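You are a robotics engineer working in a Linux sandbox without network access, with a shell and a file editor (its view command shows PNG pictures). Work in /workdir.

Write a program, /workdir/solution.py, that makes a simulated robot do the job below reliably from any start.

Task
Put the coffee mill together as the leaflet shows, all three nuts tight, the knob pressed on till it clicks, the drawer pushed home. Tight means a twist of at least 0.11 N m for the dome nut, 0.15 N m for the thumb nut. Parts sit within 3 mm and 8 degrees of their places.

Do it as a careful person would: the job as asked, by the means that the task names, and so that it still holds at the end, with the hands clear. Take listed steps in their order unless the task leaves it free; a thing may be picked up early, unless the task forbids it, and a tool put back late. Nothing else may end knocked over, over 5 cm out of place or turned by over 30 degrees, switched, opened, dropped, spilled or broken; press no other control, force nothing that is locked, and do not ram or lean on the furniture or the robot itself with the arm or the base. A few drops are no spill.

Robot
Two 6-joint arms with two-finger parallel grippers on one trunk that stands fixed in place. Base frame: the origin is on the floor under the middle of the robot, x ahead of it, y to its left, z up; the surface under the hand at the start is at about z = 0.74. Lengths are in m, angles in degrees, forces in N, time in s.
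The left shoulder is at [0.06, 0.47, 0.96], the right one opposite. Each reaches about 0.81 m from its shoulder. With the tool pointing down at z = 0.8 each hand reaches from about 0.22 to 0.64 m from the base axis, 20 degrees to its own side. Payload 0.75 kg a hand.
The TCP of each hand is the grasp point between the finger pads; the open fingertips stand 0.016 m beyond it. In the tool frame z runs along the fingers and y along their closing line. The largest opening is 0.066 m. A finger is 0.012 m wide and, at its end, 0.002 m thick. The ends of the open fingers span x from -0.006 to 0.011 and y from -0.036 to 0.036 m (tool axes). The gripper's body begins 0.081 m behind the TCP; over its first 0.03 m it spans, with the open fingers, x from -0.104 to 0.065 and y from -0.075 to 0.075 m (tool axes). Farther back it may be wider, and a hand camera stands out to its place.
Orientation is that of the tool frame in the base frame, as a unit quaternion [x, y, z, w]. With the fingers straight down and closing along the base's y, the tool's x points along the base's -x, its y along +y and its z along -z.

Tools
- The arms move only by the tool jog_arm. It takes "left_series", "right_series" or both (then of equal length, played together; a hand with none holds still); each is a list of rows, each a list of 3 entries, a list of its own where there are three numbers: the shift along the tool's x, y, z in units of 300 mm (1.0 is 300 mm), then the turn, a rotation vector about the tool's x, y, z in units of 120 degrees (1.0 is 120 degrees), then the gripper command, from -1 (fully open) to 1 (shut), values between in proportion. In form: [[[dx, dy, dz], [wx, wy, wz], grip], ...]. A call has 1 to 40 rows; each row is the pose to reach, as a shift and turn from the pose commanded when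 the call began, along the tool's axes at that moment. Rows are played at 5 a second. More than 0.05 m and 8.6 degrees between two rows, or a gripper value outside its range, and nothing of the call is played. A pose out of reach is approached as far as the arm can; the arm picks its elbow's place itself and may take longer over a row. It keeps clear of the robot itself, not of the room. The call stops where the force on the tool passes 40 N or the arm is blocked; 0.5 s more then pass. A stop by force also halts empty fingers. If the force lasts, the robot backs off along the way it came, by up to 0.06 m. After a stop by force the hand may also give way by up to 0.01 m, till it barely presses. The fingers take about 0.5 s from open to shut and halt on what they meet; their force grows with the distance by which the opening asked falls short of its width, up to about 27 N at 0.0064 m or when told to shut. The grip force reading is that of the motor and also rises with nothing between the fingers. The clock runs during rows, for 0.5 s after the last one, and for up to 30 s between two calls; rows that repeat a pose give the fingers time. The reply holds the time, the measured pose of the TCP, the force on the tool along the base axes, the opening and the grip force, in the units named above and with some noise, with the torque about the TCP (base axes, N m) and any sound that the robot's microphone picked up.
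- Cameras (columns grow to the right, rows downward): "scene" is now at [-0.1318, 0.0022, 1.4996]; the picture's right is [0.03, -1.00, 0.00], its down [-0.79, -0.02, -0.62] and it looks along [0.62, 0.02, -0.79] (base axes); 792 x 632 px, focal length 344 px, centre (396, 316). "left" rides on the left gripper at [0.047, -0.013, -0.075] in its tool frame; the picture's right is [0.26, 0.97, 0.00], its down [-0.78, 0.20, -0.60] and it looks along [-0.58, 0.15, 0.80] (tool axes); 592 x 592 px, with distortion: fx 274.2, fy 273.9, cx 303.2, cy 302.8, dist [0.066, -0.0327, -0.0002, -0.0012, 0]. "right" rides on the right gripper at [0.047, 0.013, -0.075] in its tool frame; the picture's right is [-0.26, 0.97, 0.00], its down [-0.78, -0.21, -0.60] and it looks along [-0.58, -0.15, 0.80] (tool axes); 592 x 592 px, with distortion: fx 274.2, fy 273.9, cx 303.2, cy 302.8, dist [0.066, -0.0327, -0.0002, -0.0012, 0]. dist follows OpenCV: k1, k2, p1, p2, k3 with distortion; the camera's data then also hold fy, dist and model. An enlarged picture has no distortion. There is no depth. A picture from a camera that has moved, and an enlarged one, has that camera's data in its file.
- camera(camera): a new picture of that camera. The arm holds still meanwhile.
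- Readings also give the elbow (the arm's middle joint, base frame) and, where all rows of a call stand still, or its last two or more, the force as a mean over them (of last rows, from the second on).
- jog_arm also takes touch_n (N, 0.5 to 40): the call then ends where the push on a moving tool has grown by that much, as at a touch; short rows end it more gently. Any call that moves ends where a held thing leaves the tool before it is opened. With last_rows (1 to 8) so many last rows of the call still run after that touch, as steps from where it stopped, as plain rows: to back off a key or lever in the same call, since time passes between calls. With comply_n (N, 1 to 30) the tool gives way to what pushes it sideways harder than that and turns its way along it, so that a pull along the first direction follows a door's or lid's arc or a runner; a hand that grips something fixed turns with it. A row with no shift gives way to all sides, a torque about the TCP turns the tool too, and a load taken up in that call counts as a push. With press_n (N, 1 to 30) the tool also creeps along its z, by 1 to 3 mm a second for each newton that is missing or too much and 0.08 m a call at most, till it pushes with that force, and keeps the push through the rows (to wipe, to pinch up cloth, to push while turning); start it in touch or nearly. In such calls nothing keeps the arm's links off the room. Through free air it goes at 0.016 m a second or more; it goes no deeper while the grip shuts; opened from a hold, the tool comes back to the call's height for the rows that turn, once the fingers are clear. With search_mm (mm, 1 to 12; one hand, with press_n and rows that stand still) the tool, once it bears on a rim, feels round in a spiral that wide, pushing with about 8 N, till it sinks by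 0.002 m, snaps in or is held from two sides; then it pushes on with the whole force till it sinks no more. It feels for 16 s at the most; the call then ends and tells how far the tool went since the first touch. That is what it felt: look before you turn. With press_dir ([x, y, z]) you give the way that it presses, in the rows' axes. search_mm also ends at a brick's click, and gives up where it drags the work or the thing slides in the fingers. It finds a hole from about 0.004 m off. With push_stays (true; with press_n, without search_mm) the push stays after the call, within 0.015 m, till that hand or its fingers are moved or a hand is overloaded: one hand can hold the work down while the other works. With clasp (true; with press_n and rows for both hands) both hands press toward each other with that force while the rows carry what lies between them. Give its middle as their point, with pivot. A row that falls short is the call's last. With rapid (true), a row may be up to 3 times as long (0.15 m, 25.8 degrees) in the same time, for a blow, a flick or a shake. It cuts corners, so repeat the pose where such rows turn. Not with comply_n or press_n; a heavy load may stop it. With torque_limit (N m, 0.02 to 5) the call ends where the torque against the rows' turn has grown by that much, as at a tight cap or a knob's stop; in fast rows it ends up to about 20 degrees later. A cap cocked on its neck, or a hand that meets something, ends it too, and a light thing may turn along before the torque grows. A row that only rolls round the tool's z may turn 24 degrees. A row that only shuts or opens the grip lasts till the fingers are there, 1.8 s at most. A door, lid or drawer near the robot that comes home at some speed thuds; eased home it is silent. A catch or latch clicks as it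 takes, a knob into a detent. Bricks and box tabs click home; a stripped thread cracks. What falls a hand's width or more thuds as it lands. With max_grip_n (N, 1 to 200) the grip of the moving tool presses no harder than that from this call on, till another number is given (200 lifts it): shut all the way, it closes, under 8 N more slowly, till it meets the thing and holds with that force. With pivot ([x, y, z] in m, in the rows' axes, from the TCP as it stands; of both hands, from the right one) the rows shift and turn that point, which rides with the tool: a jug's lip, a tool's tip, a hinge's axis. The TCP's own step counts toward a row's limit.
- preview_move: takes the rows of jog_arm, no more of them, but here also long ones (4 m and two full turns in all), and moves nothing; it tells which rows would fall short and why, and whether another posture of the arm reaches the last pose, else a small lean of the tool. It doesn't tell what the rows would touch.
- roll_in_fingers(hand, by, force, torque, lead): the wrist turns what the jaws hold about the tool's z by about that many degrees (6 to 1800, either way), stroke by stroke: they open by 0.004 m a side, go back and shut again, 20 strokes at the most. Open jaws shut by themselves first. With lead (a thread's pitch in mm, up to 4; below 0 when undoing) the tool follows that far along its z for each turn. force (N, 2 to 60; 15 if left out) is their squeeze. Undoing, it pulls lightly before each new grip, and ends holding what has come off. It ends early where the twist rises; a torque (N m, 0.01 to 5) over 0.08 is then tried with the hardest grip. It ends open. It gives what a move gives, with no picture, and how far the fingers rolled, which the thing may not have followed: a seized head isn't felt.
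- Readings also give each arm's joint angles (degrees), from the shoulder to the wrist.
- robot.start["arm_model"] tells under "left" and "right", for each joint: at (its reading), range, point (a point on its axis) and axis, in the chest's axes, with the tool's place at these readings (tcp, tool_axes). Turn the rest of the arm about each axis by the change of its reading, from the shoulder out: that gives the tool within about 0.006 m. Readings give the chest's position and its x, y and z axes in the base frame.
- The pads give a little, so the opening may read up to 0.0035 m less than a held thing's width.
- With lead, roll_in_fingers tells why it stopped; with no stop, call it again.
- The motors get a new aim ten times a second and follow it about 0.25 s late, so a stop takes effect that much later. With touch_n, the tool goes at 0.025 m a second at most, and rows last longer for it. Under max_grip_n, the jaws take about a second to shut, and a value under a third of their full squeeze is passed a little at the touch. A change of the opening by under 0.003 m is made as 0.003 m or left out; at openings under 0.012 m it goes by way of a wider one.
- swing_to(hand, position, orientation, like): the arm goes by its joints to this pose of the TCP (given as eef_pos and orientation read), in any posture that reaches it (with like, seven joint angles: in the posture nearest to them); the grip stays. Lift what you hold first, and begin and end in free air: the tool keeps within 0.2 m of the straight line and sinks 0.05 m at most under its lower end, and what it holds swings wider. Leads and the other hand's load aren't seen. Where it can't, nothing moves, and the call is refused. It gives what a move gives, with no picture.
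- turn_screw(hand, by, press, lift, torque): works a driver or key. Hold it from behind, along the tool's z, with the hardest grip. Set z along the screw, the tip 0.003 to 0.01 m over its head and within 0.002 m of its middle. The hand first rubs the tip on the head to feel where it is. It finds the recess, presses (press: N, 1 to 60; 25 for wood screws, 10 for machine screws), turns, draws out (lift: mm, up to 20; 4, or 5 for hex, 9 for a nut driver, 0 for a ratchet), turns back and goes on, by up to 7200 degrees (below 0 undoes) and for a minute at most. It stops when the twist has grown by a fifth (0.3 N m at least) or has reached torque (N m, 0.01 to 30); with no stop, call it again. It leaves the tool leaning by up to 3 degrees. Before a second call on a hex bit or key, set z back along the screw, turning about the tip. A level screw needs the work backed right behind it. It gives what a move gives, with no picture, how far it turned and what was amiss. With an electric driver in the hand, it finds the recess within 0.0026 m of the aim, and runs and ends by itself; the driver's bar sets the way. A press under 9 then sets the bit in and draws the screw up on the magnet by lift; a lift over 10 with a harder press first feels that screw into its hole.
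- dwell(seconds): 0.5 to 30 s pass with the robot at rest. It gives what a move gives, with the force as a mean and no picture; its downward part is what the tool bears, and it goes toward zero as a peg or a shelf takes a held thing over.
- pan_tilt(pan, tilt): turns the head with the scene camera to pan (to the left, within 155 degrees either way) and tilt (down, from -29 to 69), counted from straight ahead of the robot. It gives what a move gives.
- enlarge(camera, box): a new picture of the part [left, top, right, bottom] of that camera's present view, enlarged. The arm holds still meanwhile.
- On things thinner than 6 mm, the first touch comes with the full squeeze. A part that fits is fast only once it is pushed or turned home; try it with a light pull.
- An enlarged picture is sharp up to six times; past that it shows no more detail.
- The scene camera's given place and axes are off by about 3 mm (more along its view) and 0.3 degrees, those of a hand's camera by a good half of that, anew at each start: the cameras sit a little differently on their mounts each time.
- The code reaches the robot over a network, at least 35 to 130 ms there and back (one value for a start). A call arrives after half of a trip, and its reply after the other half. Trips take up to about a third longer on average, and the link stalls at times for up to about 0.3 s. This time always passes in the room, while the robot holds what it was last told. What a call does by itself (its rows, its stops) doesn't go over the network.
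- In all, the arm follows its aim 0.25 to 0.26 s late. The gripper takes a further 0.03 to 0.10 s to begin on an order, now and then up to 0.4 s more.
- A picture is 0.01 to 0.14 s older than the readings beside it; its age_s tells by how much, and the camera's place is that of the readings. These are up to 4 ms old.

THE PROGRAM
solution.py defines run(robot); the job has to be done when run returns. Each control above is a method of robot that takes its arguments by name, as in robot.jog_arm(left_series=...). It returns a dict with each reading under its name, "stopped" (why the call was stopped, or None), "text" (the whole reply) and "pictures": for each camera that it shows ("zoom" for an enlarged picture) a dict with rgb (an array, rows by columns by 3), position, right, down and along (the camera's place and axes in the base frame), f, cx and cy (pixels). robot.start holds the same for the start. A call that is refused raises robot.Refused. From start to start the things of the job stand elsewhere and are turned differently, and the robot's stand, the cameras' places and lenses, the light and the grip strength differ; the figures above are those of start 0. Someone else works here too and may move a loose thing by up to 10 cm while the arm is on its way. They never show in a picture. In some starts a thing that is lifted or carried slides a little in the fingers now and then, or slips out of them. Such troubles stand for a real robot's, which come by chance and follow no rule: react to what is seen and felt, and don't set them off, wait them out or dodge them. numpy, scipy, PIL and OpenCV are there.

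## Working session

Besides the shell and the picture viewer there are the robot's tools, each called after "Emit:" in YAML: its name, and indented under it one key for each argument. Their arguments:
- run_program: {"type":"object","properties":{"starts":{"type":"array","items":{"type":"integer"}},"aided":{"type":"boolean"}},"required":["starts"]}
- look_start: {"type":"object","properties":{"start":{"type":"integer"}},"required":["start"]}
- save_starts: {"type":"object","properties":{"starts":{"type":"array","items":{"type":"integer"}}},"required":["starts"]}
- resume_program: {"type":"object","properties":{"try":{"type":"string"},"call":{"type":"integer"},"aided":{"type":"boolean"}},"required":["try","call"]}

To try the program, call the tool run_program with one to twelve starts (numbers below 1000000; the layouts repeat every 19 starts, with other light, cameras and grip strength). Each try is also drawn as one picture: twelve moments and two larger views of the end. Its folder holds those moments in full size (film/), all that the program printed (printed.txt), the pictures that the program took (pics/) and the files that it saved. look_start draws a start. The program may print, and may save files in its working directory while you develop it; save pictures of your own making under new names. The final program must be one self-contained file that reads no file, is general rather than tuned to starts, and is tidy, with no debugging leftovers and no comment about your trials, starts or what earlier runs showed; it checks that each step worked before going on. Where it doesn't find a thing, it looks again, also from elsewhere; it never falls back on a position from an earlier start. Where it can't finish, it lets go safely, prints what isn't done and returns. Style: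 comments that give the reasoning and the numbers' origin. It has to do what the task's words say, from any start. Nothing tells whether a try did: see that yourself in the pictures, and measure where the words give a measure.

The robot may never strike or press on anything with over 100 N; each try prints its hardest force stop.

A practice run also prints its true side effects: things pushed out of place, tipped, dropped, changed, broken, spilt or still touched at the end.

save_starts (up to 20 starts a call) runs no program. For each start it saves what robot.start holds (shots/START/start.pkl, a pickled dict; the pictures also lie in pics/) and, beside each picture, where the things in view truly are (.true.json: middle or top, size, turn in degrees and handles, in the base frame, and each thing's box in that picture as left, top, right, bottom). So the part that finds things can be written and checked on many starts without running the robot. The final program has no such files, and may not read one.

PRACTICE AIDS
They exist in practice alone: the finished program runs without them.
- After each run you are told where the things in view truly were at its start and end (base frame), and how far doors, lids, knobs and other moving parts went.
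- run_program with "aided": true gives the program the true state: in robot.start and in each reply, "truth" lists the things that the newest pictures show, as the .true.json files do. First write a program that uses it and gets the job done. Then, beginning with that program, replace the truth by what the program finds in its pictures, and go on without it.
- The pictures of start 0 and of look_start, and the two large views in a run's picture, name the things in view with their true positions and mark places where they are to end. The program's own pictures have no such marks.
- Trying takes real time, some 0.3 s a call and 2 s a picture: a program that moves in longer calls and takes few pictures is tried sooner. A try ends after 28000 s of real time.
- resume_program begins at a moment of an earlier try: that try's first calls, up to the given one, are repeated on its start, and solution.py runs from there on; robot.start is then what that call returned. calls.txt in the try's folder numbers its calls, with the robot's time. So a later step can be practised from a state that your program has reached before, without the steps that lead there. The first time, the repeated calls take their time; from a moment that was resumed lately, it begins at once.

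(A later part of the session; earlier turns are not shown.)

```bash
cd /workdir; cat src/j_mill.py
```

```text
# ---------------------------------------------------------------- fitting the parts

SHAFT_TIP, BRIDGE = 0.112, 0.029  # above the cone burr's foot; the hopper's bridge above its foot


class Seat:
    """Where a part sits on its parent, and the way there in mm above that place: where it first meets
    something (entry), from where on the fit is close (snug), from where it may be let go (slack), and
    where it then comes to rest. It fits after each turn by period, or any way round."""

    def __init__(self, parent, place, entry, snug, slack, rest=0, period=0):
        self.parent, self.local, self.period = parent, shift(*np.array(place) * MM), period * DEG
        self.entry, self.snug, self.slack, self.rest = np.array([entry, snug, slack, rest]) * MM

    def pose(self, height=0.0):
        return self.parent.pose @ self.local @ shift(z=height)

    def nearest(self, goal, p):
        """The twin of goal that is least turned from p."""
        yaw = yaw_of(inv(goal) @ p)
        return goal @ spin(z=yaw - wrap(yaw, self.period) if self.period else yaw)

    def height(self, thing):
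        """How far a part is above the seat; infinite if it is beside it or askew."""
        local = inv(self.pose()) @ thing.pose
        print('height', thing.kind.name, local[:3, 3] / MM, round(lean_of(local) / DEG, 1), round(wrap(yaw_of(local), self.period or 1e-6) / DEG))  # dev
        return local[2, 3] if norm(local[:2, 3]) < 3 * MM and lean_of(local) < 12 * DEG else np.inf

    def assume(self, thing, height):
        """Take a part to be that far above the seat."""
        thing.parent, thing.local = self.parent, inv(self.parent.pose) @ self.nearest(self.pose(height), thing.pose)


class Mill:
    """Puts parts into their seats."""

    def __init__(self, hands):
        self.hands, self.bench = hands, hands.bench
        self.case, self.cone, self.crank = case, cone, crank = [self.bench.the(kind) for kind in (CASE, CONE, CRANK)]
        self.seats = {CONE: [Seat(case, (0, 0, 60), 12, 12, 6)],
                      RING: [Seat(case, (0, 0, 72), 100, 8, 4, period=90)],
                      HOPPER: [Seat(case, (0, 0, 80), 63, 13, 6, period=180)],
                      THUMB_NUT: [Seat(case, (x, 0, 84), 9, 9, 8, 6) for x in (-70, 70)],
                      BUSH: [Seat(case, (0, 0, 109), 63, 9, 5)],
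                      SPRING: [Seat(cone, (0, 0, 67), 45, 36, 10, 2)],
                      COLLAR: [Seat(cone, (0, 0, 83), 29, 20, 8)],
                      CRANK: [Seat(cone, (0, 0, 92), 20, 11, 6, period=90)],
                      DOME_NUT: [Seat(cone, (0, 0, 102), 10, 10, 9, 7)],
                      KNOB: [Seat(crank, (72, 0, 10), 15, 15, 10, 2)]}

    # -------- measuring

    def doubts(self, *more):
        doubts = [Doubt(self.case, 2.5, (0.5, 0.5, 0.8), carry(self.case.pose, [0, 0, 0.09]))]
        cranked = self.crank.parent is self.cone
        if self.cone.parent is self.case:
            # The shaft has play in its bearing; it leans less once the bush holds it.
            lean = 0.5 if self.bench.the(BUSH).parent is self.case else 1.5
            doubts.append(Doubt(self.cone, (0.1, 0.1, 0.3), (lean, lean, 4 * cranked)))
        if cranked:
            doubts.append(Doubt(self.crank, 0.3, (0.7, 0.7, 0)))
        return list({doubt.thing: doubt for doubt in doubts + list(more)}.values())

    def see(self, arm, points, *doubts):
        """Measure the mill in a whole picture and one enlarged round the points. It counts only if the
        case is in it. Tells what share of each thing's edges was found."""
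        before = {thing: thing.local for thing in self.bench.things}
        found = self.bench.measure([self.bench.snap(arm), self.bench.snap(arm, points)], self.doubts(*doubts))
        if found[self.case] < 0.45:
            for thing, local in before.items():
                thing.local = local
            raise Trouble("the case is not where it was seen")
        return found

    def line_up(self, thing, target):
        """Measure a held part and the mill in the same pictures, so that the arm's errors drop out."""
        near = carry(target, list(product((-0.015, 0.015), repeat=3)))
        for _ in range(2):
            before = thing.local
            if self.see(thing.parent, np.vstack([thing.corners, near]), self.hands.held_doubt(thing))[thing] > 0.5:
                return
            thing.local = before
            if not self.hands.see_held(thing):
                raise Trouble(f"the {thing.kind.name} has slipped in the fingers")

    def views(self, point, arm=None):
        """Yields an arm whose camera is on a point: the given one as it stands, then each from above."""
        seen = arm is not None
        if seen:
            yield arm
        for arm in sorted(self.bench.arms, key=lambda arm: norm(arm.links.shoulder - point)):
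            tool = self.bench.viewpoint(arm, point, 0.07, tilt=10 * DEG)
            if tool is not None:
                self.bench.travel(arm, tool)
                seen = True
                yield arm
        if not seen:
            raise Trouble("no hand gets a view of the mill")

    def sits(self, thing, seat, arm=None):
        """Whether a part has come to rest in its seat. One that sticks on the way counts as loose again."""
        height = np.clip((inv(seat.pose()) @ thing.pose)[2, 3], 0, seat.slack)
        for arm in self.views(carry(seat.pose(), thing.kind.shape.middle * UP), arm):
            seat.assume(thing, (height + min(height, seat.rest)) / 2)
            doubt = Doubt(thing, (0.5, 0.5, 2), (1.5, 1.5, 3 if seat.period else 0))
            support = self.see(arm, thing.corners, doubt)[thing]
            self.compare(thing)  # dev
            if support > 0.5:
                if seat.height(thing) < seat.rest + 3 * MM:
                    return True
                thing.attach(None)
                return False
        thing.parent = thing.local = None
        raise Trouble(f"the {thing.kind.name} is not to be seen in its place")

    # -------- fitting

    def lower(self, thing, seat, goal, **options):
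        return thing.parent.creep(seat.nearest(goal, thing.pose) @ inv(thing.local), thing.local[:3, 3], **options)

    def thread(self, thing, seat):
        """Line a held part up and lower it into its seat."""
        self.line_up(thing, seat.pose(seat.entry))
        gate = seat.pose(seat.entry)
        if seat.entry > seat.snug:
            # First the bore goes over the shaft's tip, wherever that leans.
            gate = pose(gate, carry(self.cone.pose, [0, 0, SHAFT_TIP - BRIDGE * (thing.kind is HOPPER)]))
        if thing.kind in (RING, HOPPER):
            # These have room round the shaft, and are lined up again above the close fit.
            self.lower(thing, seat, gate, fine=8 * MM, pace=4 * MM)
            if self.lower(thing, seat, seat.pose(seat.snug + 0.028), fine=0, pace=6 * MM) > 5 * MM:
                return
            self.line_up(thing, seat.pose(seat.snug))
            gate = seat.pose(seat.snug)
        self.lower(thing, seat, shift(z=MM) @ gate, exact=0.7 * MM)
        print('gate', offset(thing.pose, gate)[:3] / MM)  # dev
        # Once it is guided, the part decides where the hand goes.
        left = self.lower(thing, seat, seat.pose(seat.rest - MM), fine=np.inf, pace=np.clip(seat.entry / 10, 2 * MM, 4 * MM), gain=0.15)
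        print('left', round(left / MM, 1), thing.parent.force)  # dev

    def offer(self, thing, seat):
        """Fetch a part and bring it into its seat, as far as it goes without force. Tells the arm."""
        def height():
            self.line_up(thing, seat.pose())
            return seat.height(thing)

        above = seat.entry + LEAD_IN
        plan = self.hands.fetch(thing, Target(twins(seat.pose(), seat.period), above))
        arm = plan.arm
        self.bench.travel(arm, shift(z=above) @ plan.goal @ inv(thing.local))
        for attempt in range(5):
            self.thread(thing, seat)
            left = height()
            if seat.slack < left < np.inf and (attempt % 2 or thing is not self.crank and left < seat.snug + 3 * MM):
                arm.press(-UP, 8, search_mm=3)
                left = height()
            if left < seat.slack:
                return arm
            arm.hold()
            arm.rise(above + 0.01 - (inv(seat.pose()) @ thing.pose)[2, 3])
            if thing is self.crank and left < seat.snug + 2 * MM:
                # It rode on the square. Its hole has 15 degrees of play, so three turns cover all.
                self.cone.local = self.cone.local @ spin(z=30 * DEG)
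        raise Trouble(f"the {thing.kind.name} does not go into its place")

    def put_in(self, thing, seat):
        if thing.parent is seat.parent and self.sits(thing, seat):
            return
        for _ in range(3):
            if thing is self.crank and thing.local is not None:
                self.see_square()
            arm = self.offer(thing, seat)
            self.hands.release(thing, seat.parent)
            if self.sits(thing, seat, arm):
                return
        raise Trouble(f"the {thing.kind.name} sticks above its place")

    def add(self, kind):
        self.put_in(self.bench.the(kind), self.seats[kind][0])

    def see_square(self):
        """Find out how the square on the shaft is turned."""
        arm = next(self.views(carry(self.cone.pose, [0, 0, 0.098])))
        self.see(arm, carry(self.cone.pose, SQUARE.corners * [4, 4, 1]))
        picture = self.bench.snap(arm, carry(self.cone.pose, SQUARE.corners))
        turns = [spin(z=angle * DEG) for angle in range(-45, 45, 3)]
        evidence = self.bench.evidence(picture, SQUARE, [self.cone.pose @ turn for turn in turns], self.cone)
        self.cone.local = self.cone.local @ turns[evidence.argmax()]
        self.compare(self.cone)  # dev

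    def see_crank(self, views):
        """Find out how far the shaft has turned with the crank on it; the shaft leans toward the crank.
        A finger may hide the crank, so views are added till one direction stands out."""
        turns, evidence = np.array([spin(z=angle * DEG) for angle in range(0, 360, 3)]), 0
        for arm in views:
            places = self.case.pose @ turns @ self.cone.local @ self.crank.local
            evidence = evidence + self.bench.evidence(self.bench.snap(arm), CRANK.shape, places, self.crank)
            rivals = np.roll(evidence, -evidence.argmax())[7:-6]
            print('crank seen', evidence.argmax() * 3, round(evidence.max()), round(rivals.max()))  # dev
            if evidence.max() > max(rivals.max(), 0) + 25:
                break
        self.cone.local = turns[evidence.argmax()] @ self.cone.local
        return arm

    def find_crank(self, arm=None):
        """The same from above, for when the crank may have swung."""
        return self.see_crank(self.views(carry(self.cone.pose, [0, 0, SHAFT_TIP + 0.02]), arm))

    # -------- the knob

    def press_knob(self):
        """Put the knob on the crank's pin and press it till it clicks. The shut fingertips press on its
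        top: in the jaws it would be held askew and bind."""
        def clicked():
            return any(sound in arm.heard for arm in self.bench.arms for sound in ("snap", "click"))

        knob, seat, arm = self.bench.the(KNOB), self.seats[KNOB][0], None
        if knob.parent is self.crank:
            arm = self.find_crank()
        else:
            for each in self.bench.arms:
                each.heard = ""
            self.put_in(knob, seat)
        for _ in range(3):
            if clicked():
                break
            plan = self.hands.plan(knob, None, Target([knob.pose], grips=KNOB_PRESSES))
            if plan is None:
                raise Trouble("no hand can press on the knob")
            arm, tool = plan.arm, plan.grip.tool
            self.bench.travel(arm, shift(z=HOVER) @ plan.goal @ tool)
            if self.see(arm, knob.corners, Doubt(knob, (0.5, 0.5, 2), (1, 1, 0)))[knob] < 0.5:
                raise Trouble("the knob is not where it was seen")
            arm.opening = 0.0
            arm.creep(knob.pose @ tool, TIPS, fine=10 * MM, pace=3 * MM)
            # Push fits take up to 30 N.
            for force in (15, 22, 30):
                if not clicked():
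                    arm.press(-UP, force)
                    print('pressed', force, (inv(seat.pose()) @ arm.pose)[:3, 3] / MM, clicked())  # dev
            self.bench.retreat(arm, HOVER)
            arm.set_opening(arm.OPEN)
            arm = self.find_crank(arm)
        if not self.sits(knob, seat, arm):
            raise Trouble("the knob is not on its pin")
        if not clicked():
            print("The knob has borne 30 N, but no click was heard.")

    # -------- the drawer

    def drawer_at(self, distance, height=0.0):
        """The drawer's pose that far out from home."""
        return self.case.pose @ DRAWER_HOME @ shift(y=-distance, z=height)

    def drawer_out(self):
        local = inv(self.drawer_at(0)) @ self.bench.the(DRAWER).pose
        print('drawer', local[:3, 3] / MM, rotvec(local) / DEG)  # dev
        return -local[1, 3]

    def insert_drawer(self):
        """Hold the drawer by its sides and put it into the opening, till the fingers are near the case."""
        def move(distance, height, way, **options):
            far_end = carry(drawer.local, [0, DRAWER_DEPTH, 0])
            arm.creep(self.drawer_at(distance, height) @ inv(drawer.local), far_end, self.case.pose[:3, :3] @ way, **options)

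        drawer = self.bench.the(DRAWER)
        start = DRAWER_DEPTH + DRAWER_RUN_UP
        run_up = shift(y=DRAWER_LEFT - start, z=DRAWER_RUN_UP)
        arm = self.hands.fetch(drawer, Target([self.drawer_at(DRAWER_LEFT)], also=[run_up], grips=DRAWER_GRIPS)).arm
        # The arm is only exact on its way down, so the drawer comes in on a slant. It passes the mouth
        # 2 mm high, which is half of the room above it.
        slant, ahead = unit([0, 1, -1]), np.array([0, 1, 0])
        for _ in range(5):
            self.bench.travel(arm, self.drawer_at(start, DRAWER_RUN_UP + 2 * MM) @ inv(drawer.local))
            self.line_up(drawer, self.drawer_at(0))
            move(DRAWER_DEPTH + 10 * MM, 12 * MM, slant, fine=np.inf, pace=3 * MM)
            self.line_up(drawer, self.drawer_at(0))
            move(DRAWER_DEPTH + MM, 3 * MM, slant, exact=0.5 * MM)
            self.drawer_out()  # dev
            move(DRAWER_DEPTH - 3 * MM, -MM, slant)
            move(DRAWER_DEPTH - 12 * MM, 0, ahead, pace=3 * MM, gain=0.3)
            self.line_up(drawer, self.drawer_at(0))
            if self.drawer_out() < DRAWER_DEPTH - 7 * MM:
                move(DRAWER_LEFT, 0, ahead, fine=np.inf, pace=4 * MM, gain=0.3)
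                self.line_up(drawer, self.drawer_at(0))
                if self.drawer_out() < DRAWER_LEFT + 6 * MM:
                    return self.hands.release(drawer, self.case)
            arm.line(self.drawer_at(start, 3 * MM) @ inv(drawer.local), 0.05)
        raise Trouble("the drawer does not go into the opening")

    def push_drawer(self):
        """Put the drawer in and push it home."""
        def look():
            if self.see(arm, drawer.corners, Doubt(drawer, (0.5, 3, 0.7), (1.5, 0.3, 0.7)))[drawer] < 0.45:
                drawer.parent = drawer.local = None
                raise Trouble("the drawer is not in the opening")
            self.compare(drawer)  # dev
            return self.drawer_out()

        drawer = self.bench.the(DRAWER)
        if drawer.parent is not self.case:
            self.bench.face_case()
            self.insert_drawer()
        # The hand is aimed past home, as its joints give. The case then slides before anything is forced.
        for beyond in (2 * MM, 4 * MM, 6 * MM):
            before = shift(y=-self.drawer_out() - 0.012)
            plan = self.hands.plan(drawer, None, Target([self.drawer_at(0)], 0.01, [before], DRAWER_PUSHES))
            if plan is None:
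                raise Trouble("no hand can push the drawer")
            arm, tool, ahead = plan.arm, plan.grip.tool, self.case.pose[:3, 1]
            arm.opening = plan.grip.width + 16 * MM
            self.bench.travel(arm, shift(z=HOVER) @ self.drawer_at(0) @ before @ tool)
            arm.creep(self.drawer_at(look() + 0.012) @ tool, fine=0, pace=4 * MM)
            arm.creep(self.drawer_at(-beyond) @ tool, way=ahead, fine=np.inf, pace=4 * MM)
            drawer.local = DRAWER_HOME
            arm.line(shift(*-0.015 * ahead + 0.01 * UP) @ arm.pose, 0.05)
            self.bench.retreat(arm, HOVER)
            if look() < 1.5 * MM:
                return
        raise Trouble("the drawer does not go home")
```

```bash
cd /workdir; cat src/a_geom.py src/d_parts.py src/e_arm.py
```

```text
from collections import namedtuple
from copy import copy
from functools import partial
from itertools import combinations, product

import cv2
import numpy as np
from scipy.optimize import least_squares
from scipy.spatial import ConvexHull, KDTree
from scipy.spatial.transform import Rotation

MM = 0.001
DEG = np.pi / 180
UP = np.array([0.0, 0.0, 1.0])
TABLE = 0.74  # the height of the work surface, as the task gives it


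class Trouble(Exception):
    """A step went wrong in a way that another look and another try may mend."""


# ---------------------------------------------------------------- geometry

def rot(vector):
    """Rotation matrix of a rotation vector."""
    return cv2.Rodrigues(np.asarray(vector, float))[0]


def rotvec(matrix):
    return Rotation.from_matrix(matrix[:3, :3]).as_rotvec()


def about(axis, angles):
    """Rotation matrices about the axis with that number, for any array of angles."""
    i, j = (axis + 1) % 3, (axis + 2) % 3
    out = np.zeros(np.shape(angles) + (3, 3))
    out[..., axis, axis] = 1
    out[..., i, i] = out[..., j, j] = np.cos(angles)
    out[..., j, i] = np.sin(angles)
    out[..., i, j] = -out[..., j, i]
    return out


def pose(rotation=None, position=(0, 0, 0)):
    out = np.eye(4)
    if rotation is not None:
        out[:3, :3] = rotation[:3, :3]
    out[:3, 3] = position
    return out


def shift(x=0.0, y=0.0, z=0.0):
    return pose(None, (x, y, z))


def spin(x=0.0, y=0.0, z=0.0):
    return pose(rot((x, y, z)))


def standing(x, y, z, yaw=0.0):
    return pose(rot((0, 0, yaw)), (x, y, z))


def inv(p):
    return pose(p[:3, :3].T, -p[:3, :3].T @ p[:3, 3])


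def carry(p, points):
    return np.asarray(points) @ p[:3, :3].T + p[:3, 3]


def nudged(p, six, pivot=None):
    """The pose shifted, and turned about the pivot or its own origin, along the outer axes."""
    turn = rot(six[3:6])
    pivot = p[:3, 3] if pivot is None else pivot
    return pose(turn @ p[:3, :3], turn @ (p[:3, 3] - pivot) + pivot + six[:3])


def offset(a, b):
    """The six numbers that nudge pose a into pose b."""
    return np.r_[b[:3, 3] - a[:3, 3], rotvec(b[:3, :3] @ a[:3, :3].T)]


def between(a, b, count):
    """Evenly spaced poses after a, up to b."""
    step = offset(a, b) / count
    return [nudged(a, step * (k + 1)) for k in range(count)]


def twins(p, period):
    """The poses that come to the same for a thing with that period about its z; 0 is for a round one."""
    return [p @ spin(z=angle) for angle in np.arange(0, 2 * np.pi - 1e-6, period or 15 * DEG)]


def norm(v):
    return float(np.linalg.norm(v))


def unit(v):
    return np.asarray(v, float) / max(norm(v), 1e-12)


def wrap(angle, period=2 * np.pi):
    return (angle + period / 2) % period - period / 2


def yaw_of(p):
    return float(np.arctan2(p[1, 0] - p[0, 1], p[0, 0] + p[1, 1]))


def lean_of(p):
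    """Angle between a pose's z axis and the outer one."""
    return np.arccos(np.clip(p[..., 2, 2], -1, 1))


def upright(p):
    return lean_of(p) < 30 * DEG


# ---------------------------------------------------------------- the parts and the hand
# All sizes were measured by fitting these models to close pictures. Each part's origin is the
# middle of its underside as it sits in the mill.

def case_shape():
    """x runs along the studs; the drawer's opening faces -y."""
    s = Shape(1.5).rectangle(-86, 86, -66, 66, 80).rectangle(-86, 86, -66, 66, 72.5)
    s.rectangle(-23.6, 23.6, -23.6, 23.6, 80).rectangle(-16, 16, -16, 16, 72).circle(10.3, 72.3)
    s.rectangle(-87.6, 87.6, -67.4, 67.4, 6.5).block(-87.6, 87.6, -67.4, 67.4, 0, 6.5)
    s.loop((-29, -62, 8), (-29, -62, 45), (29, -62, 45), (29, -62, 8)).block(-82, 82, -62, 62, 6.5, 72)
    for side in (-1, 1):
        s.block(23.6 * side, 86 * side, -66, 66, 72.5, 80).block(-25, 25, 23.6 * side, 66 * side, 72.5, 80)
        s.drum(3, 80, 3, 92, (70 * side, 0), (True, False)).circle(2.1, 93, (70 * side, 0))
        s.line((82 * side, -62, 8), (82 * side, -62, 72)).line((82 * side, 62, 8), (82 * side, 62, 72))
    return s


def cone_shape():
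    s = Shape(0.7).drum(4, 0, 4, 12, rims=(True, False)).drum(13.9, 14.8, 6.85, 32.2).drum(3.95, 32.2, 3.95, 92.6)
    return s.block(-2.7, 2.7, -2.7, 2.7, 92.6, 102.7).drum(2.5, 103, 2.5, 111, rims=(False, False)).circle(1.6, 112)


def square_shape():
    """The square on the cone burr's shaft. Only the crank cares how it is turned."""
    s = Shape(0.3)
    for a, b in product((-1, 1), repeat=2):
        s.line((2.8 * a, 0, 103), (2.8 * a, 2.4 * b, 103)).line((0, 2.8 * a, 103), (2.4 * b, 2.8 * a, 103))
        s.line((2.65 * a, 2.65 * b, 93.5), (2.65 * a, 2.65 * b, 102))
        s.line((2.8 * a, 0, 92.6), (2.8 * a, 2.4 * b, 92.6)).line((0, 2.8 * a, 92.6), (2.4 * b, 2.8 * a, 92.6))
    return s.block(-2.7, 2.7, -2.7, 2.7, 92.6, 102.7).solid([(x, y, z) for x, y in product((-1.8, 1.8), repeat=2) for z in (103, 112)])


def hopper_shape():
    """x runs along the ears, y along the bridge that carries the middle ring."""
    s = Shape(1.0).drum(25, 0, 25, 14, rims=(True, False)).drum(25, 14, 41, 38, rims=(False, True), wall=3.5)
    s.circle(37.5, 38).drum(11, 29, 11, 38, rims=(False, True)).circle(7.7, 38)
    for a, b in product((-1, 1), repeat=2):
        s.line((3.2 * a, 11 * b, 38), (3.2 * a, 36 * b, 38))
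        s.line((24 * a, 10.5 * b, 3), (81 * a, 10.5 * b, 3)).line((24 * a, 10.5 * b, 0), (81 * a, 10.5 * b, 0))
        s.line((81 * a, 0, 3), (81 * a, 10.5 * b, 3))
    s.circle(4, 3, (70, 0)).circle(4, 3, (-70, 0))
    return s.block(-81, 81, -10.5, 10.5, 0, 3).block(-3.2, 3.2, -36, 36, 33, 38)


def crank_shape():
    """x runs from the hub to the pin."""
    s = Shape(0.7).box(-8.8, 8.8, -8.8, 8.8, 0, 10).rectangle(-3.5, 3.5, -3.5, 3.5, 10)
    s.box(8.8, 65, -5.3, 5.3, 0, 8).drum(8.7, 0, 8.7, 10, (72, 0))
    return s.drum(3.3, 10, 3.3, 23.5, (72, 0), (True, False)).circle(2.4, 25, (72, 0))


def drawer_shape():
    """The origin is under the back of the front panel; the box runs along +y."""
    s = Shape(1.0).box(-28.3, 28.3, 0, 86.5, 0, 33).rectangle(-24.3, 24.3, 0, 82.5, 33)
    return s.box(-33, 33, -7.4, 0, 0, 40).block(-9, 9, -25, -7.4, 11, 29)


def knob_shape():
    s = Shape().drum(11, 0, 11, 14.4).drum(11, 14.4, 13.5, 18.8, rims=(False, True))
    return s.drum(13.5, 18.8, 14, 29, rims=(False, True)).drum(14, 29, 9, 34, rims=(False, True))


def finger_shape():
    """The finger on the tool's +y side, with y counted from its pad."""
    s = Shape(1.0).line((7.3, 0, 15.6), (-0.9, -0.1, 15.3)).line((-0.9, -0.1, 15.3), (-24.8, 6.5, -50.5))
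    s.line((8.2, 3.2, 15.5), (16.4, 19.7, -24))
    s.solid([*product((-6, 11), (0, 3), (16,)), *product((-16, 17), (1, 20), (-24,)),
             *product((-27, 25), (6, 27), (-58,))])
    return s.block(-27, 25, 2, 30, -81, -58)


SQUARE = square_shape()
OPENING = Shape(1.5).line((-29, -62, 9), (-29, -62, 45)).line((-29, -62, 45), (29, -62, 45)).line((29, -62, 45), (29, -62, 9))
FINGER = finger_shape()
# The gripper's body as the task gives it, the hand camera before it and the wrist behind it.
HAND = Shape().block(-104, 65, -75, 75, -111, -81).block(32, 66, -28, 28, -81, -61).block(-104, 50, -50, 50, -230, -111)
FOREARM = Shape().block(-35, 35, -35, 35, -30, 310)  # from the elbow along z
PAD = np.array([2, 0, 11]) * MM  # the middle of the fingers' last centimetre
TIPS = np.array([2, 0, 16]) * MM

ALL_ROUND = range(0, 360, 15)
TILTS = (-30, -15, 0, 10, 20, 30, 40, 48)  # beyond 48 degrees the gripper's body meets the table
Grip = namedtuple("Grip", "tool width")


def grips(site, width, turns=ALL_ROUND, tilts=TILTS, pad=PAD):
    """Tool poses in a part's frame that put the pads on both sides of site (mm). The closing line is
    level: along y, turned about z. The fingers point down, tilted about that line. With the usual
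    tilts the site is raised, so that the fingertips stay as high as they are when upright."""
    found = []
    for turn, tilt in product(turns, tilts):
        tool = spin(z=turn * DEG) @ spin(y=np.pi - tilt * DEG) @ shift(*-pad)
        dip = -carry(tool, FINGER.corners)[:, 2].min() - 5 * MM if tilts is TILTS else 0
        found.append(Grip(shift(*np.array(site) * MM + dip * UP) @ tool, width * MM))
    return found


class Kind:
    """A sort of thing. period is the turn about z after which it is the same again, 0 if it is round.
    mark = (colour, radius, point) names a patch of colour by which it is first spotted. leans are the
    turns about y, from upright, in which it can rest on the table. holds are its grips when it stands
    upright, lying_holds those when it does not."""

    def __init__(self, name, shape, period, mark, holds=(), leans=(0,), lying_holds=()):
        self.name, self.shape, self.period = name, shape, period * DEG
        self.colour, self.patch, self.mark = mark[0], mark[1] * MM, np.array(mark[2]) * MM
        self.grips, self.lying_grips = holds, lying_holds
        rests = [spin(y=lean * DEG) for lean in leans]
        self.rests = [shift(z=-carry(rest, shape.corners)[:, 2].min()) @ rest for rest in rests]

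    def grips_at(self, p):
        return self.grips if upright(p) else self.lying_grips or self.grips


def all_sides(height, width):
    """Grips for a part that lies on its side or on its head, with the closing line along its y."""
    return grips((0, 0, height), width, (0, 180), range(-180, 180, 10))


# The case is held between the wall of its recess and the long edge of its top.
CASE = Kind("case", case_shape(), 360, ("brown", 45, (0, 0, 80)),
            [grip for y in (-44.8, 44.8) for grip in grips((0, y, 79), 42.4, (0, 180))])
CONE = Kind("cone burr", cone_shape(), 0, ("dull", 10, (0, 0, 20)),
            grips((0, 0, 50), 7.9, tilts=range(-60, 91, 10)), (0, 96.5), all_sides(50, 7.9))
RING = Kind("ring burr", Shape(0.7).box(-23, 23, -23, 23, 0, 8).drum(20, 8, 20, 22).circle(16.4, 22), 90,
            ("grey", 20, (0, 0, 14)), grips((0, 0, 16), 40), (0, 102, 180), all_sides(4, 46))
HOPPER = Kind("hopper", hopper_shape(), 180, ("brown", 30, (0, 0, 25)),
              grips((0, 0, 34), 22, (60, 75, 90, 105, 120, 240, 255, 270, 285, 300)))
# A nut is turned about the tool's z, so it has to be held on that axis.
ON_AXIS = PAD * [0, 1, 1]
THUMB_NUT = Kind("thumb nut", Shape().drum(7.2, 0, 7.2, 8, rims=(True, False)).drum(10.45, 8, 10.45, 22).circle(4.1, 22), 0,
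                 ("brass", 8, (0, 0, 17)), grips((0, 0, 16), 20.9, pad=ON_AXIS), (0, 90, 180), all_sides(14, 20.9))
BUSH = Kind("bush", Shape().drum(6.9, 0, 6.9, 9, rims=(True, False)).drum(11, 9, 11, 18).circle(5.05, 18), 0,
            ("brass", 8, (0, 0, 15)), grips((0, 0, 15), 22), (0, 90, 180), all_sides(13, 22))
SPRING = Kind("spring", Shape().drum(7.4, 0.8, 7.4, 14.2).circle(4.5, 14.2), 0,
              ("grey", 6, (0, 0, 9)), grips((0, 0, 9), 14.8), (0, 90), all_sides(8, 14.8))
COLLAR = Kind("collar", Shape(rough=0.5).drum(15.55, 0, 15.55, 9).circle(5, 9), 0, ("black", 12, (0, 0, 6)), grips((0, 0, 7), 31.4))
CRANK = Kind("crank", crank_shape(), 360, ("black", 25, (36, 0, 5)), grips((0, 0, 7), 17.6, (0, 180)))
DOME_NUT = Kind("dome nut", Shape().drum(12, 0, 12, 9.5).drum(12, 9.5, 11, 13, rims=(False, True)).block(-4, 4, -4, 4, 13, 15),
                0, ("grey", 9, (0, 0, 13)), grips((0, 0, 7.5), 24, pad=ON_AXIS), (0, 90, 180), all_sides(6, 24))
KNOB = Kind("knob", knob_shape(), 0, ("red", 12, (0, 0, 19)), grips((0, 0, 25), 27.8), (0, 82, 180), all_sides(24, 27.8))
DRAWER = Kind("drawer", drawer_shape(), 360, ("brown", 16, (0, -4, 33)),
              grips((0, 24, 25), 56.6, (90, 270)) + grips((0, -3.7, 35), 7.4, (0, 180)))
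# What only stands in the way: the block that the parts came on, with its pegs, and the leaflet on its stand.
BLOCK = Kind("parts block", Shape(1.5).box(-70, 70, -24, 24, 0, 14).block(-60, 60, -5, 5, 14, 24), 180, ("grey", 35, (0, 0, 14)))
LEAFLET = Kind("leaflet", Shape(4).loop((-210, -97, 1), (210, -97, 1), (210, 44, 263), (-210, 44, 263))
               .solid([(x, *yz) for x in (-210, 210) for yz in ((-97, 0), (44, 263), (96, 0))]), 360, ("grey", 110, (0, -25, 130)))


# ---------------------------------------------------------------- arms

class Linkage:
    """Kinematics of one arm: waist, shoulder, elbow and a ball wrist (roll, pitch, roll)."""

    JOINTS = [0, 1, 3, 4, 5, 6]  # the third of the seven readings is a dummy

    def __init__(self, model, chest):
        at = np.array(model["at"]) * DEG
        points = np.array(model["point"]) + chest
        self.shoulder = points[1]
        self.upper = norm(points[3] - points[1])
        self.fore = norm(points[5] - points[3])
        self.hand = norm(np.array(model["tcp"]) + chest - points[5])
        # The upper arm is cranked forward by this angle.
        self.crank = np.arctan2(norm((points[3] - points[1])[:2]), (points[3] - points[1])[2]) - at[1]
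        # The left arm counts its turning joints the other way round.
        way = np.sign(model["axis"][0][2])
        self.signs = np.array([way, 1, 1, way, 1, way])
        self.limits = np.array(model["range"])[self.JOINTS].T * DEG

    def frames(self, q):
        """Poses of the forearm, from the elbow along z, and of the tool."""
        q = q * self.signs
        waist = rot((0, 0, q[0]))
        elbow = self.shoulder + waist @ rot((0, q[1] + self.crank, 0))[:, 2] * self.upper
        fore = waist @ rot((0, q[1] + q[2], 0))
        tool = fore @ rot((0, 0, q[3])) @ rot((0, q[4], 0)) @ rot((0, 0, q[5]))
        return pose(fore, elbow), pose(tool, elbow + fore[:, 2] * self.fore + tool[:, 2] * self.hand)

    def forward(self, q):
        return self.frames(q)[1]

    def inverse(self, tools):
        """Joint angles for any array of tool poses, elbow up and forearm least rolled; NaN out of reach."""
        x, y, z = np.moveaxis(tools[..., :3, 3] - tools[..., :3, 2] * self.hand - self.shoulder, -1, 0)
        span = np.sqrt(x * x + y * y + z * z)
        span = np.where((span > 0.1) & (span < self.upper + self.fore), span, np.nan)
        lift = np.arccos((self.upper ** 2 + span ** 2 - self.fore ** 2) / (2 * self.upper * span))
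        elbow = np.arccos((span ** 2 - self.upper ** 2 - self.fore ** 2) / (2 * self.upper * self.fore)) + self.crank
        waist, shoulder = np.arctan2(y, x), np.arctan2(np.hypot(x, y), z) - lift - self.crank
        rest = about(1, -shoulder - elbow) @ about(2, -waist) @ tools[..., :3, :3]
        roll = wrap(np.arctan2(rest[..., 1, 2], rest[..., 0, 2]), np.pi)
        rest = about(2, -roll) @ rest
        pitch, turn = np.arctan2(rest[..., 0, 2], rest[..., 2, 2]), np.arctan2(rest[..., 1, 0], rest[..., 1, 1])
        return np.stack([waist, shoulder, elbow, roll, pitch, turn], -1) * self.signs

    def margin(self, q):
        """How far the posture is from the joints' ends, a stretched elbow and a straight wrist. Near a
        straight wrist the robot may choose the posture with the forearm turned over."""
        ends = np.minimum(q - self.limits[0], self.limits[1] - q).min(-1) - DEG
        return np.min([ends, q[..., 2] - self.crank - 6 * DEG, q[..., 4] - 12 * DEG, 85 * DEG - abs(q[..., 3])], 0)


class Arm:
    """One arm. pose and posture are the true ones, as far as the calibration knows them."""

    ROW_SHIFT, ROW_TURN = 0.045, 8 * DEG  # just under the robot's limits for one row
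    OPEN = 0.066
    SHOULDER = np.array([0, -1, 0, 0, 0, 0])  # the change of posture that raises the whole arm
    # How far the command has to lead each joint before it follows, backward and forward
    # (measured by stepping each joint). The shoulder also sags under the arm's weight.
    STICKING = np.array([[-0.12, -2.0, -0.6, -0.15, -0.3, -0.15], [0.12, -0.35, 0.05, 0.1, 0.1, 0.15]]) * DEG
    FIRM = 8  # N; in a free descent the joints' friction alone reads as 4 to 7 N
    parent = None

    def __init__(self, robot, side):
        start = robot.start
        self.robot, self.side = robot, side
        self.links = Linkage(start["arm_model"][side], np.array(start["chest position"]))
        self.zero = np.zeros(6)  # true joint angles less the read ones
        self.heard = ""  # the sounds that the replies have told of
        self.note(start)
        self.command, self.opening = self.read.copy(), self.OPEN
        self.lens = Picture(start["pictures"][side])
        self.given_mount = inv(self.read) @ self.lens.given
        self.mount = self.fit_mount(self.lens)

    def fit_mount(self, picture):
        """The camera's true place on the hand, from the fingers' edges. It is given about 2 mm off."""
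        spread = np.array([2 * MM] * 3 + [0.17 * DEG] * 3)
        sights = [Sight(picture, FINGER, lambda x, at=at: inv(nudged(self.given_mount, x)) @ at, solid=False)
                  for _, at in self.pieces(np.eye(4), self.gap)[:2]]
        return nudged(self.given_mount, refine(sights, search(sights, np.zeros(6), np.diag(spread)), spread)[0])

    def note(self, reply):
        side = self.side
        self.joints = np.array(reply[side + "_joint angles"])[Linkage.JOINTS] * DEG
        self.gap, self.force = reply[side + "_finger_gap"], np.array(reply[side + "_wrist_force"])
        self.torque = np.array(reply[side + "_torque"])
        self.heard += "".join(line for line in reply["text"].splitlines() if "heard" in line)
        self.settle(pose(Rotation.from_quat(reply[side + "_orientation"]).as_matrix(), reply[side + "_eef_pos"]))

    def settle(self, read):
        self.read = read
        self.pose = self.local = self.corrected(read, self.joints, self.zero)
        # The pose is given more finely than the joint angles.
        exact, rough = self.links.inverse(self.pose), self.joints + self.zero
        self.posture = exact if np.abs(exact - rough).max() < DEG else rough

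    def corrected(self, read, joints, zero):
        return self.links.forward(joints + zero) @ inv(self.links.forward(joints)) @ read

    @staticmethod
    def pieces(tool, gap):
        """The fingers and the hand, as (shape, pose)."""
        return [(FINGER, tool @ np.diag([1, side, 1, 1]) @ shift(y=gap / 2)) for side in (1, -1)] + [(HAND, tool)]

    def body(self, q, gap):
        """The same with the forearm, in a posture."""
        forearm, tool = self.links.frames(q)
        return self.pieces(tool, gap) + [(FOREARM, forearm)]

    def strain(self, tools):
        """How awkward each tool pose is; infinite out of reach. The arm errs most along the line from
        its shoulder, the more the farther it is stretched, so the jaws had best close across that line."""
        q = self.links.inverse(tools) - self.zero
        bend, margin = q[..., 2] - self.links.crank, self.links.margin(q)
        strain = (np.maximum(50 * DEG - bend, 0) / (25 * DEG)) ** 2 + (q[..., 3] / (50 * DEG)) ** 2 \
            + (np.maximum(35 * DEG - q[..., 4], 0) / (20 * DEG)) ** 2 + (q[..., 5] / (110 * DEG)) ** 2
        return np.where(margin > DEG, strain + (np.maximum(10 * DEG - margin, 0) / (4 * DEG)) ** 2, np.inf)

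    def reach(self, tool):
        q = self.links.inverse(tool)
        if not self.links.margin(q - self.zero) > 0:
            raise Trouble(f"the {self.side} hand cannot reach there")
        return q

    # -------- moves

    def jog(self, commands, openings, **options):
        """Play commanded poses, each with its opening of the jaws. Tells whether all were played."""
        moves = [inv(self.command) @ command for command in commands]
        rows = [[(m[:3, 3] / 0.3).round(7).tolist(), (rotvec(m) / (120 * DEG)).round(7).tolist(),
                 float(np.clip(1 - 2 * opening / self.OPEN, -1, 1))] for m, opening in zip(moves, openings)]
        reply = self.robot.jog_arm(**{self.side + "_series": rows}, **options)
        self.note(reply)
        self.command, self.opening = commands[-1], openings[-1]
        self.twist, self.stopped = -self.torque @ self.pose[:3, 2], reply["stopped"] or ""
        if self.stopped or "out of reach" in reply["text"]:
            self.hold()
            return False
        return True

    def play(self, commands, **options):
        """The same for any number of poses, with rows added where a step is too long."""
        poses = []
        for goal in commands:
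            last = poses[-1] if poses else self.command
            step = offset(last, goal)
            poses += between(last, goal, int(max(norm(step[:3]) / self.ROW_SHIFT, norm(step[3:]) / self.ROW_TURN)) + 1)
        return all(self.jog(poses[first:first + 40], [self.opening] * 40, **options) for first in range(0, len(poses), 40))

    def press(self, way, force, **options):
        """Push along way with a force for a moment, then ease off."""
        self.jog([self.command] * 6, [self.opening] * 6, press_n=force, press_dir=(way @ self.command[:3, :3]).tolist(), **options)
        self.hold()

    def aim(self, command):
        """A short step to a commanded pose. It scatters by 0.1 mm where a jogged row scatters by 0.4 mm."""
        self.command = command
        try:
            reply = self.robot.swing_to(
                hand=self.side, position=command[:3, 3].tolist(), like=np.insert(self.links.inverse(command) / DEG, 2, 0).tolist(),
                orientation=Rotation.from_matrix(command[:3, :3]).as_quat().tolist())
        except self.robot.Refused as refusal:
            raise Trouble(f"the {self.side} arm refuses a step ({refusal})") from None
        self.note(reply)
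        return not reply["stopped"]

    def at_ease(self, q):
        """The command under which the arm stays in a posture and presses on nothing."""
        return self.links.forward(q - self.zero + self.STICKING.mean(0))

    def hold(self):
        """Rest where the arm is. This also makes the command known again after a stop."""
        self.aim(self.at_ease(self.posture))

    def follow(self, postures, speed=0.2):
        """Pass through the postures, setting off and arriving gently: the soft joints would swing."""
        postures = np.array([self.posture, *postures])
        poses = [self.links.forward(q) for q in postures]
        steps = [offset(a, b) for a, b in zip(poses, poses[1:])]
        # A turn of one radian takes as long as 0.28 m of way.
        length = np.r_[0, np.cumsum([max(norm(s[:3]), 0.28 * norm(s[3:]), 1e-6) for s in steps])]
        rows = int(length[-1] / speed * 5) + 4
        pace = np.minimum(np.minimum(np.arange(rows) + 0.5, rows - np.arange(rows) - 0.5), 3.5)
        marks = np.r_[0, np.cumsum(pace)] / pace.sum() * length[-1]
        path = np.array([np.interp(marks, length, joint) for joint in postures.T]).T
        change = np.diff(path, axis=0)
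        share = np.minimum(np.abs(change) / np.abs(change).max(1, keepdims=True).clip(1e-9) * 5, 1)
        lead = np.where(change > 0, self.STICKING[1], self.STICKING[0]) * share
        if not self.play([self.links.forward(q) for q in path[1:] + lead - self.zero]):
            raise Trouble(f"the {self.side} arm was stopped on its way")

    def line(self, goal, speed=0.1):
        """Go straight to a tool pose, or as far toward it as the arm reaches."""
        postures = self.links.inverse(np.array(between(self.pose, goal, 12)))
        self.follow(postures[np.cumprod(self.links.margin(postures - self.zero) > 0) > 0], speed)

    def rise(self, height):
        self.line(shift(z=height) @ self.pose)

    def set_opening(self, opening):
        self.opening = min(opening, self.OPEN)
        self.play([self.command])

    def push(self, way):
        """How far the command is ahead of the tool along way: friction, and what the tool presses on."""
        return (self.command[:3, 3] - self.read[:3, 3]) @ way

    def miss(self, goal, point):
        """What is missing for a point of the tool to be where it is at the goal."""
        return carry(goal, point) - carry(self.pose, point)

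    def step(self, move, turn, point):
        """A short step of a point of the tool. A joint that turns back first sticks. The shoulder sticks
        for up to 2 degrees, so it waits instead, and the wrist makes up for it by a slight tilt. The waist
        sticks for 0.1 degrees either way, which is added."""
        here, changes = self.links.forward(self.posture), self.posture + 1e-4 * np.eye(6)
        rates = np.array([offset(here @ shift(*point), self.links.forward(q) @ shift(*point)) for q in changes]).T / 1e-4
        # 0.1 mm off the place counts as much as 0.5 degrees of tilt.
        weights = np.repeat([1 / (0.1 * MM), 1 / (0.5 * DEG)], 3)
        rates, wanted = rates * weights[:, None], np.r_[move, turn] * weights
        change = np.linalg.solve(rates, wanted)
        if change[1] < 0 and move[2] < -0.5 * MM:
            change = np.linalg.lstsq(rates * (1 + self.SHOULDER), wanted, rcond=None)[0]
        command, way = self.links.inverse(self.command), np.sign(change[0])
        slack = max(0.08 * DEG - way * (command - self.links.inverse(self.read))[0], 0)
        change[0] += way * slack * min(abs(change[0]) / (0.03 * DEG), 1)
        return self.aim(self.links.forward(command + change))

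    def creep(self, goal, point=PAD, way=-UP, fine=18 * MM, pace=2 * MM, gain=0.5, exact=np.inf):
        """Bring a point of the tool to its place at the goal along way, and tell how far short it stopped.

        The arm is only exact while it keeps going one way in even steps, so the last, fine part of the
        way goes at that pace. Each step mends a share (gain) of the sideways miss. On the last 3 mm the
        steps shorten while that miss is more than exact."""
        lefts, lead = [], self.links.inverse(self.command) - self.links.inverse(self.read)
        if way[2] < -0.5 and lead[1] < -1.1 * DEG:
            # The shoulder would stick till its command has come round.
            self.aim(self.links.forward(self.links.inverse(self.command) + self.SHOULDER * (lead[1] + 0.7 * DEG)))
        for _ in range(80):
            miss = self.miss(goal, point)
            left = miss @ way
            across, turn = miss - left * way, offset(self.pose, goal)[3:]
            print('   creep', (miss / MM).round(1), (offset(self.pose, goal)[3:] / DEG).round(1), 'lead', (self.command[:3, 3] - self.read[:3, 3]) / MM, 'f', self.force)  # dev
            waiting = left < 3 * MM and norm(across) > exact and left > -MM
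            if left < 0.4 * pace and not waiting:
                break
            lefts.append((left, self.push(way)))
            # Something is in the way when the command runs ahead while the tool stands still.
            if self.force @ -way > self.FIRM and any(
                    old - left < 1.2 * MM and lefts[-1][1] - push > 2.5 * MM for old, push in lefts[-5:]):
                break
            if left > fine + 6 * MM:
                move = way * min(left - fine, 18 * MM) + 0.9 * across
                pivot = self.command[:3, 3] + self.pose[:3, :3] @ point
                moved = self.play(between(self.command, nudged(self.command, np.r_[move, 0.8 * turn], pivot), 2))
            else:
                moved = self.step(way * (0.6 * MM if waiting else pace) + gain * across, 0.8 * gain * turn, point)
            if not moved:
                self.hold()
                break
        return self.miss(goal, point) @ way
```

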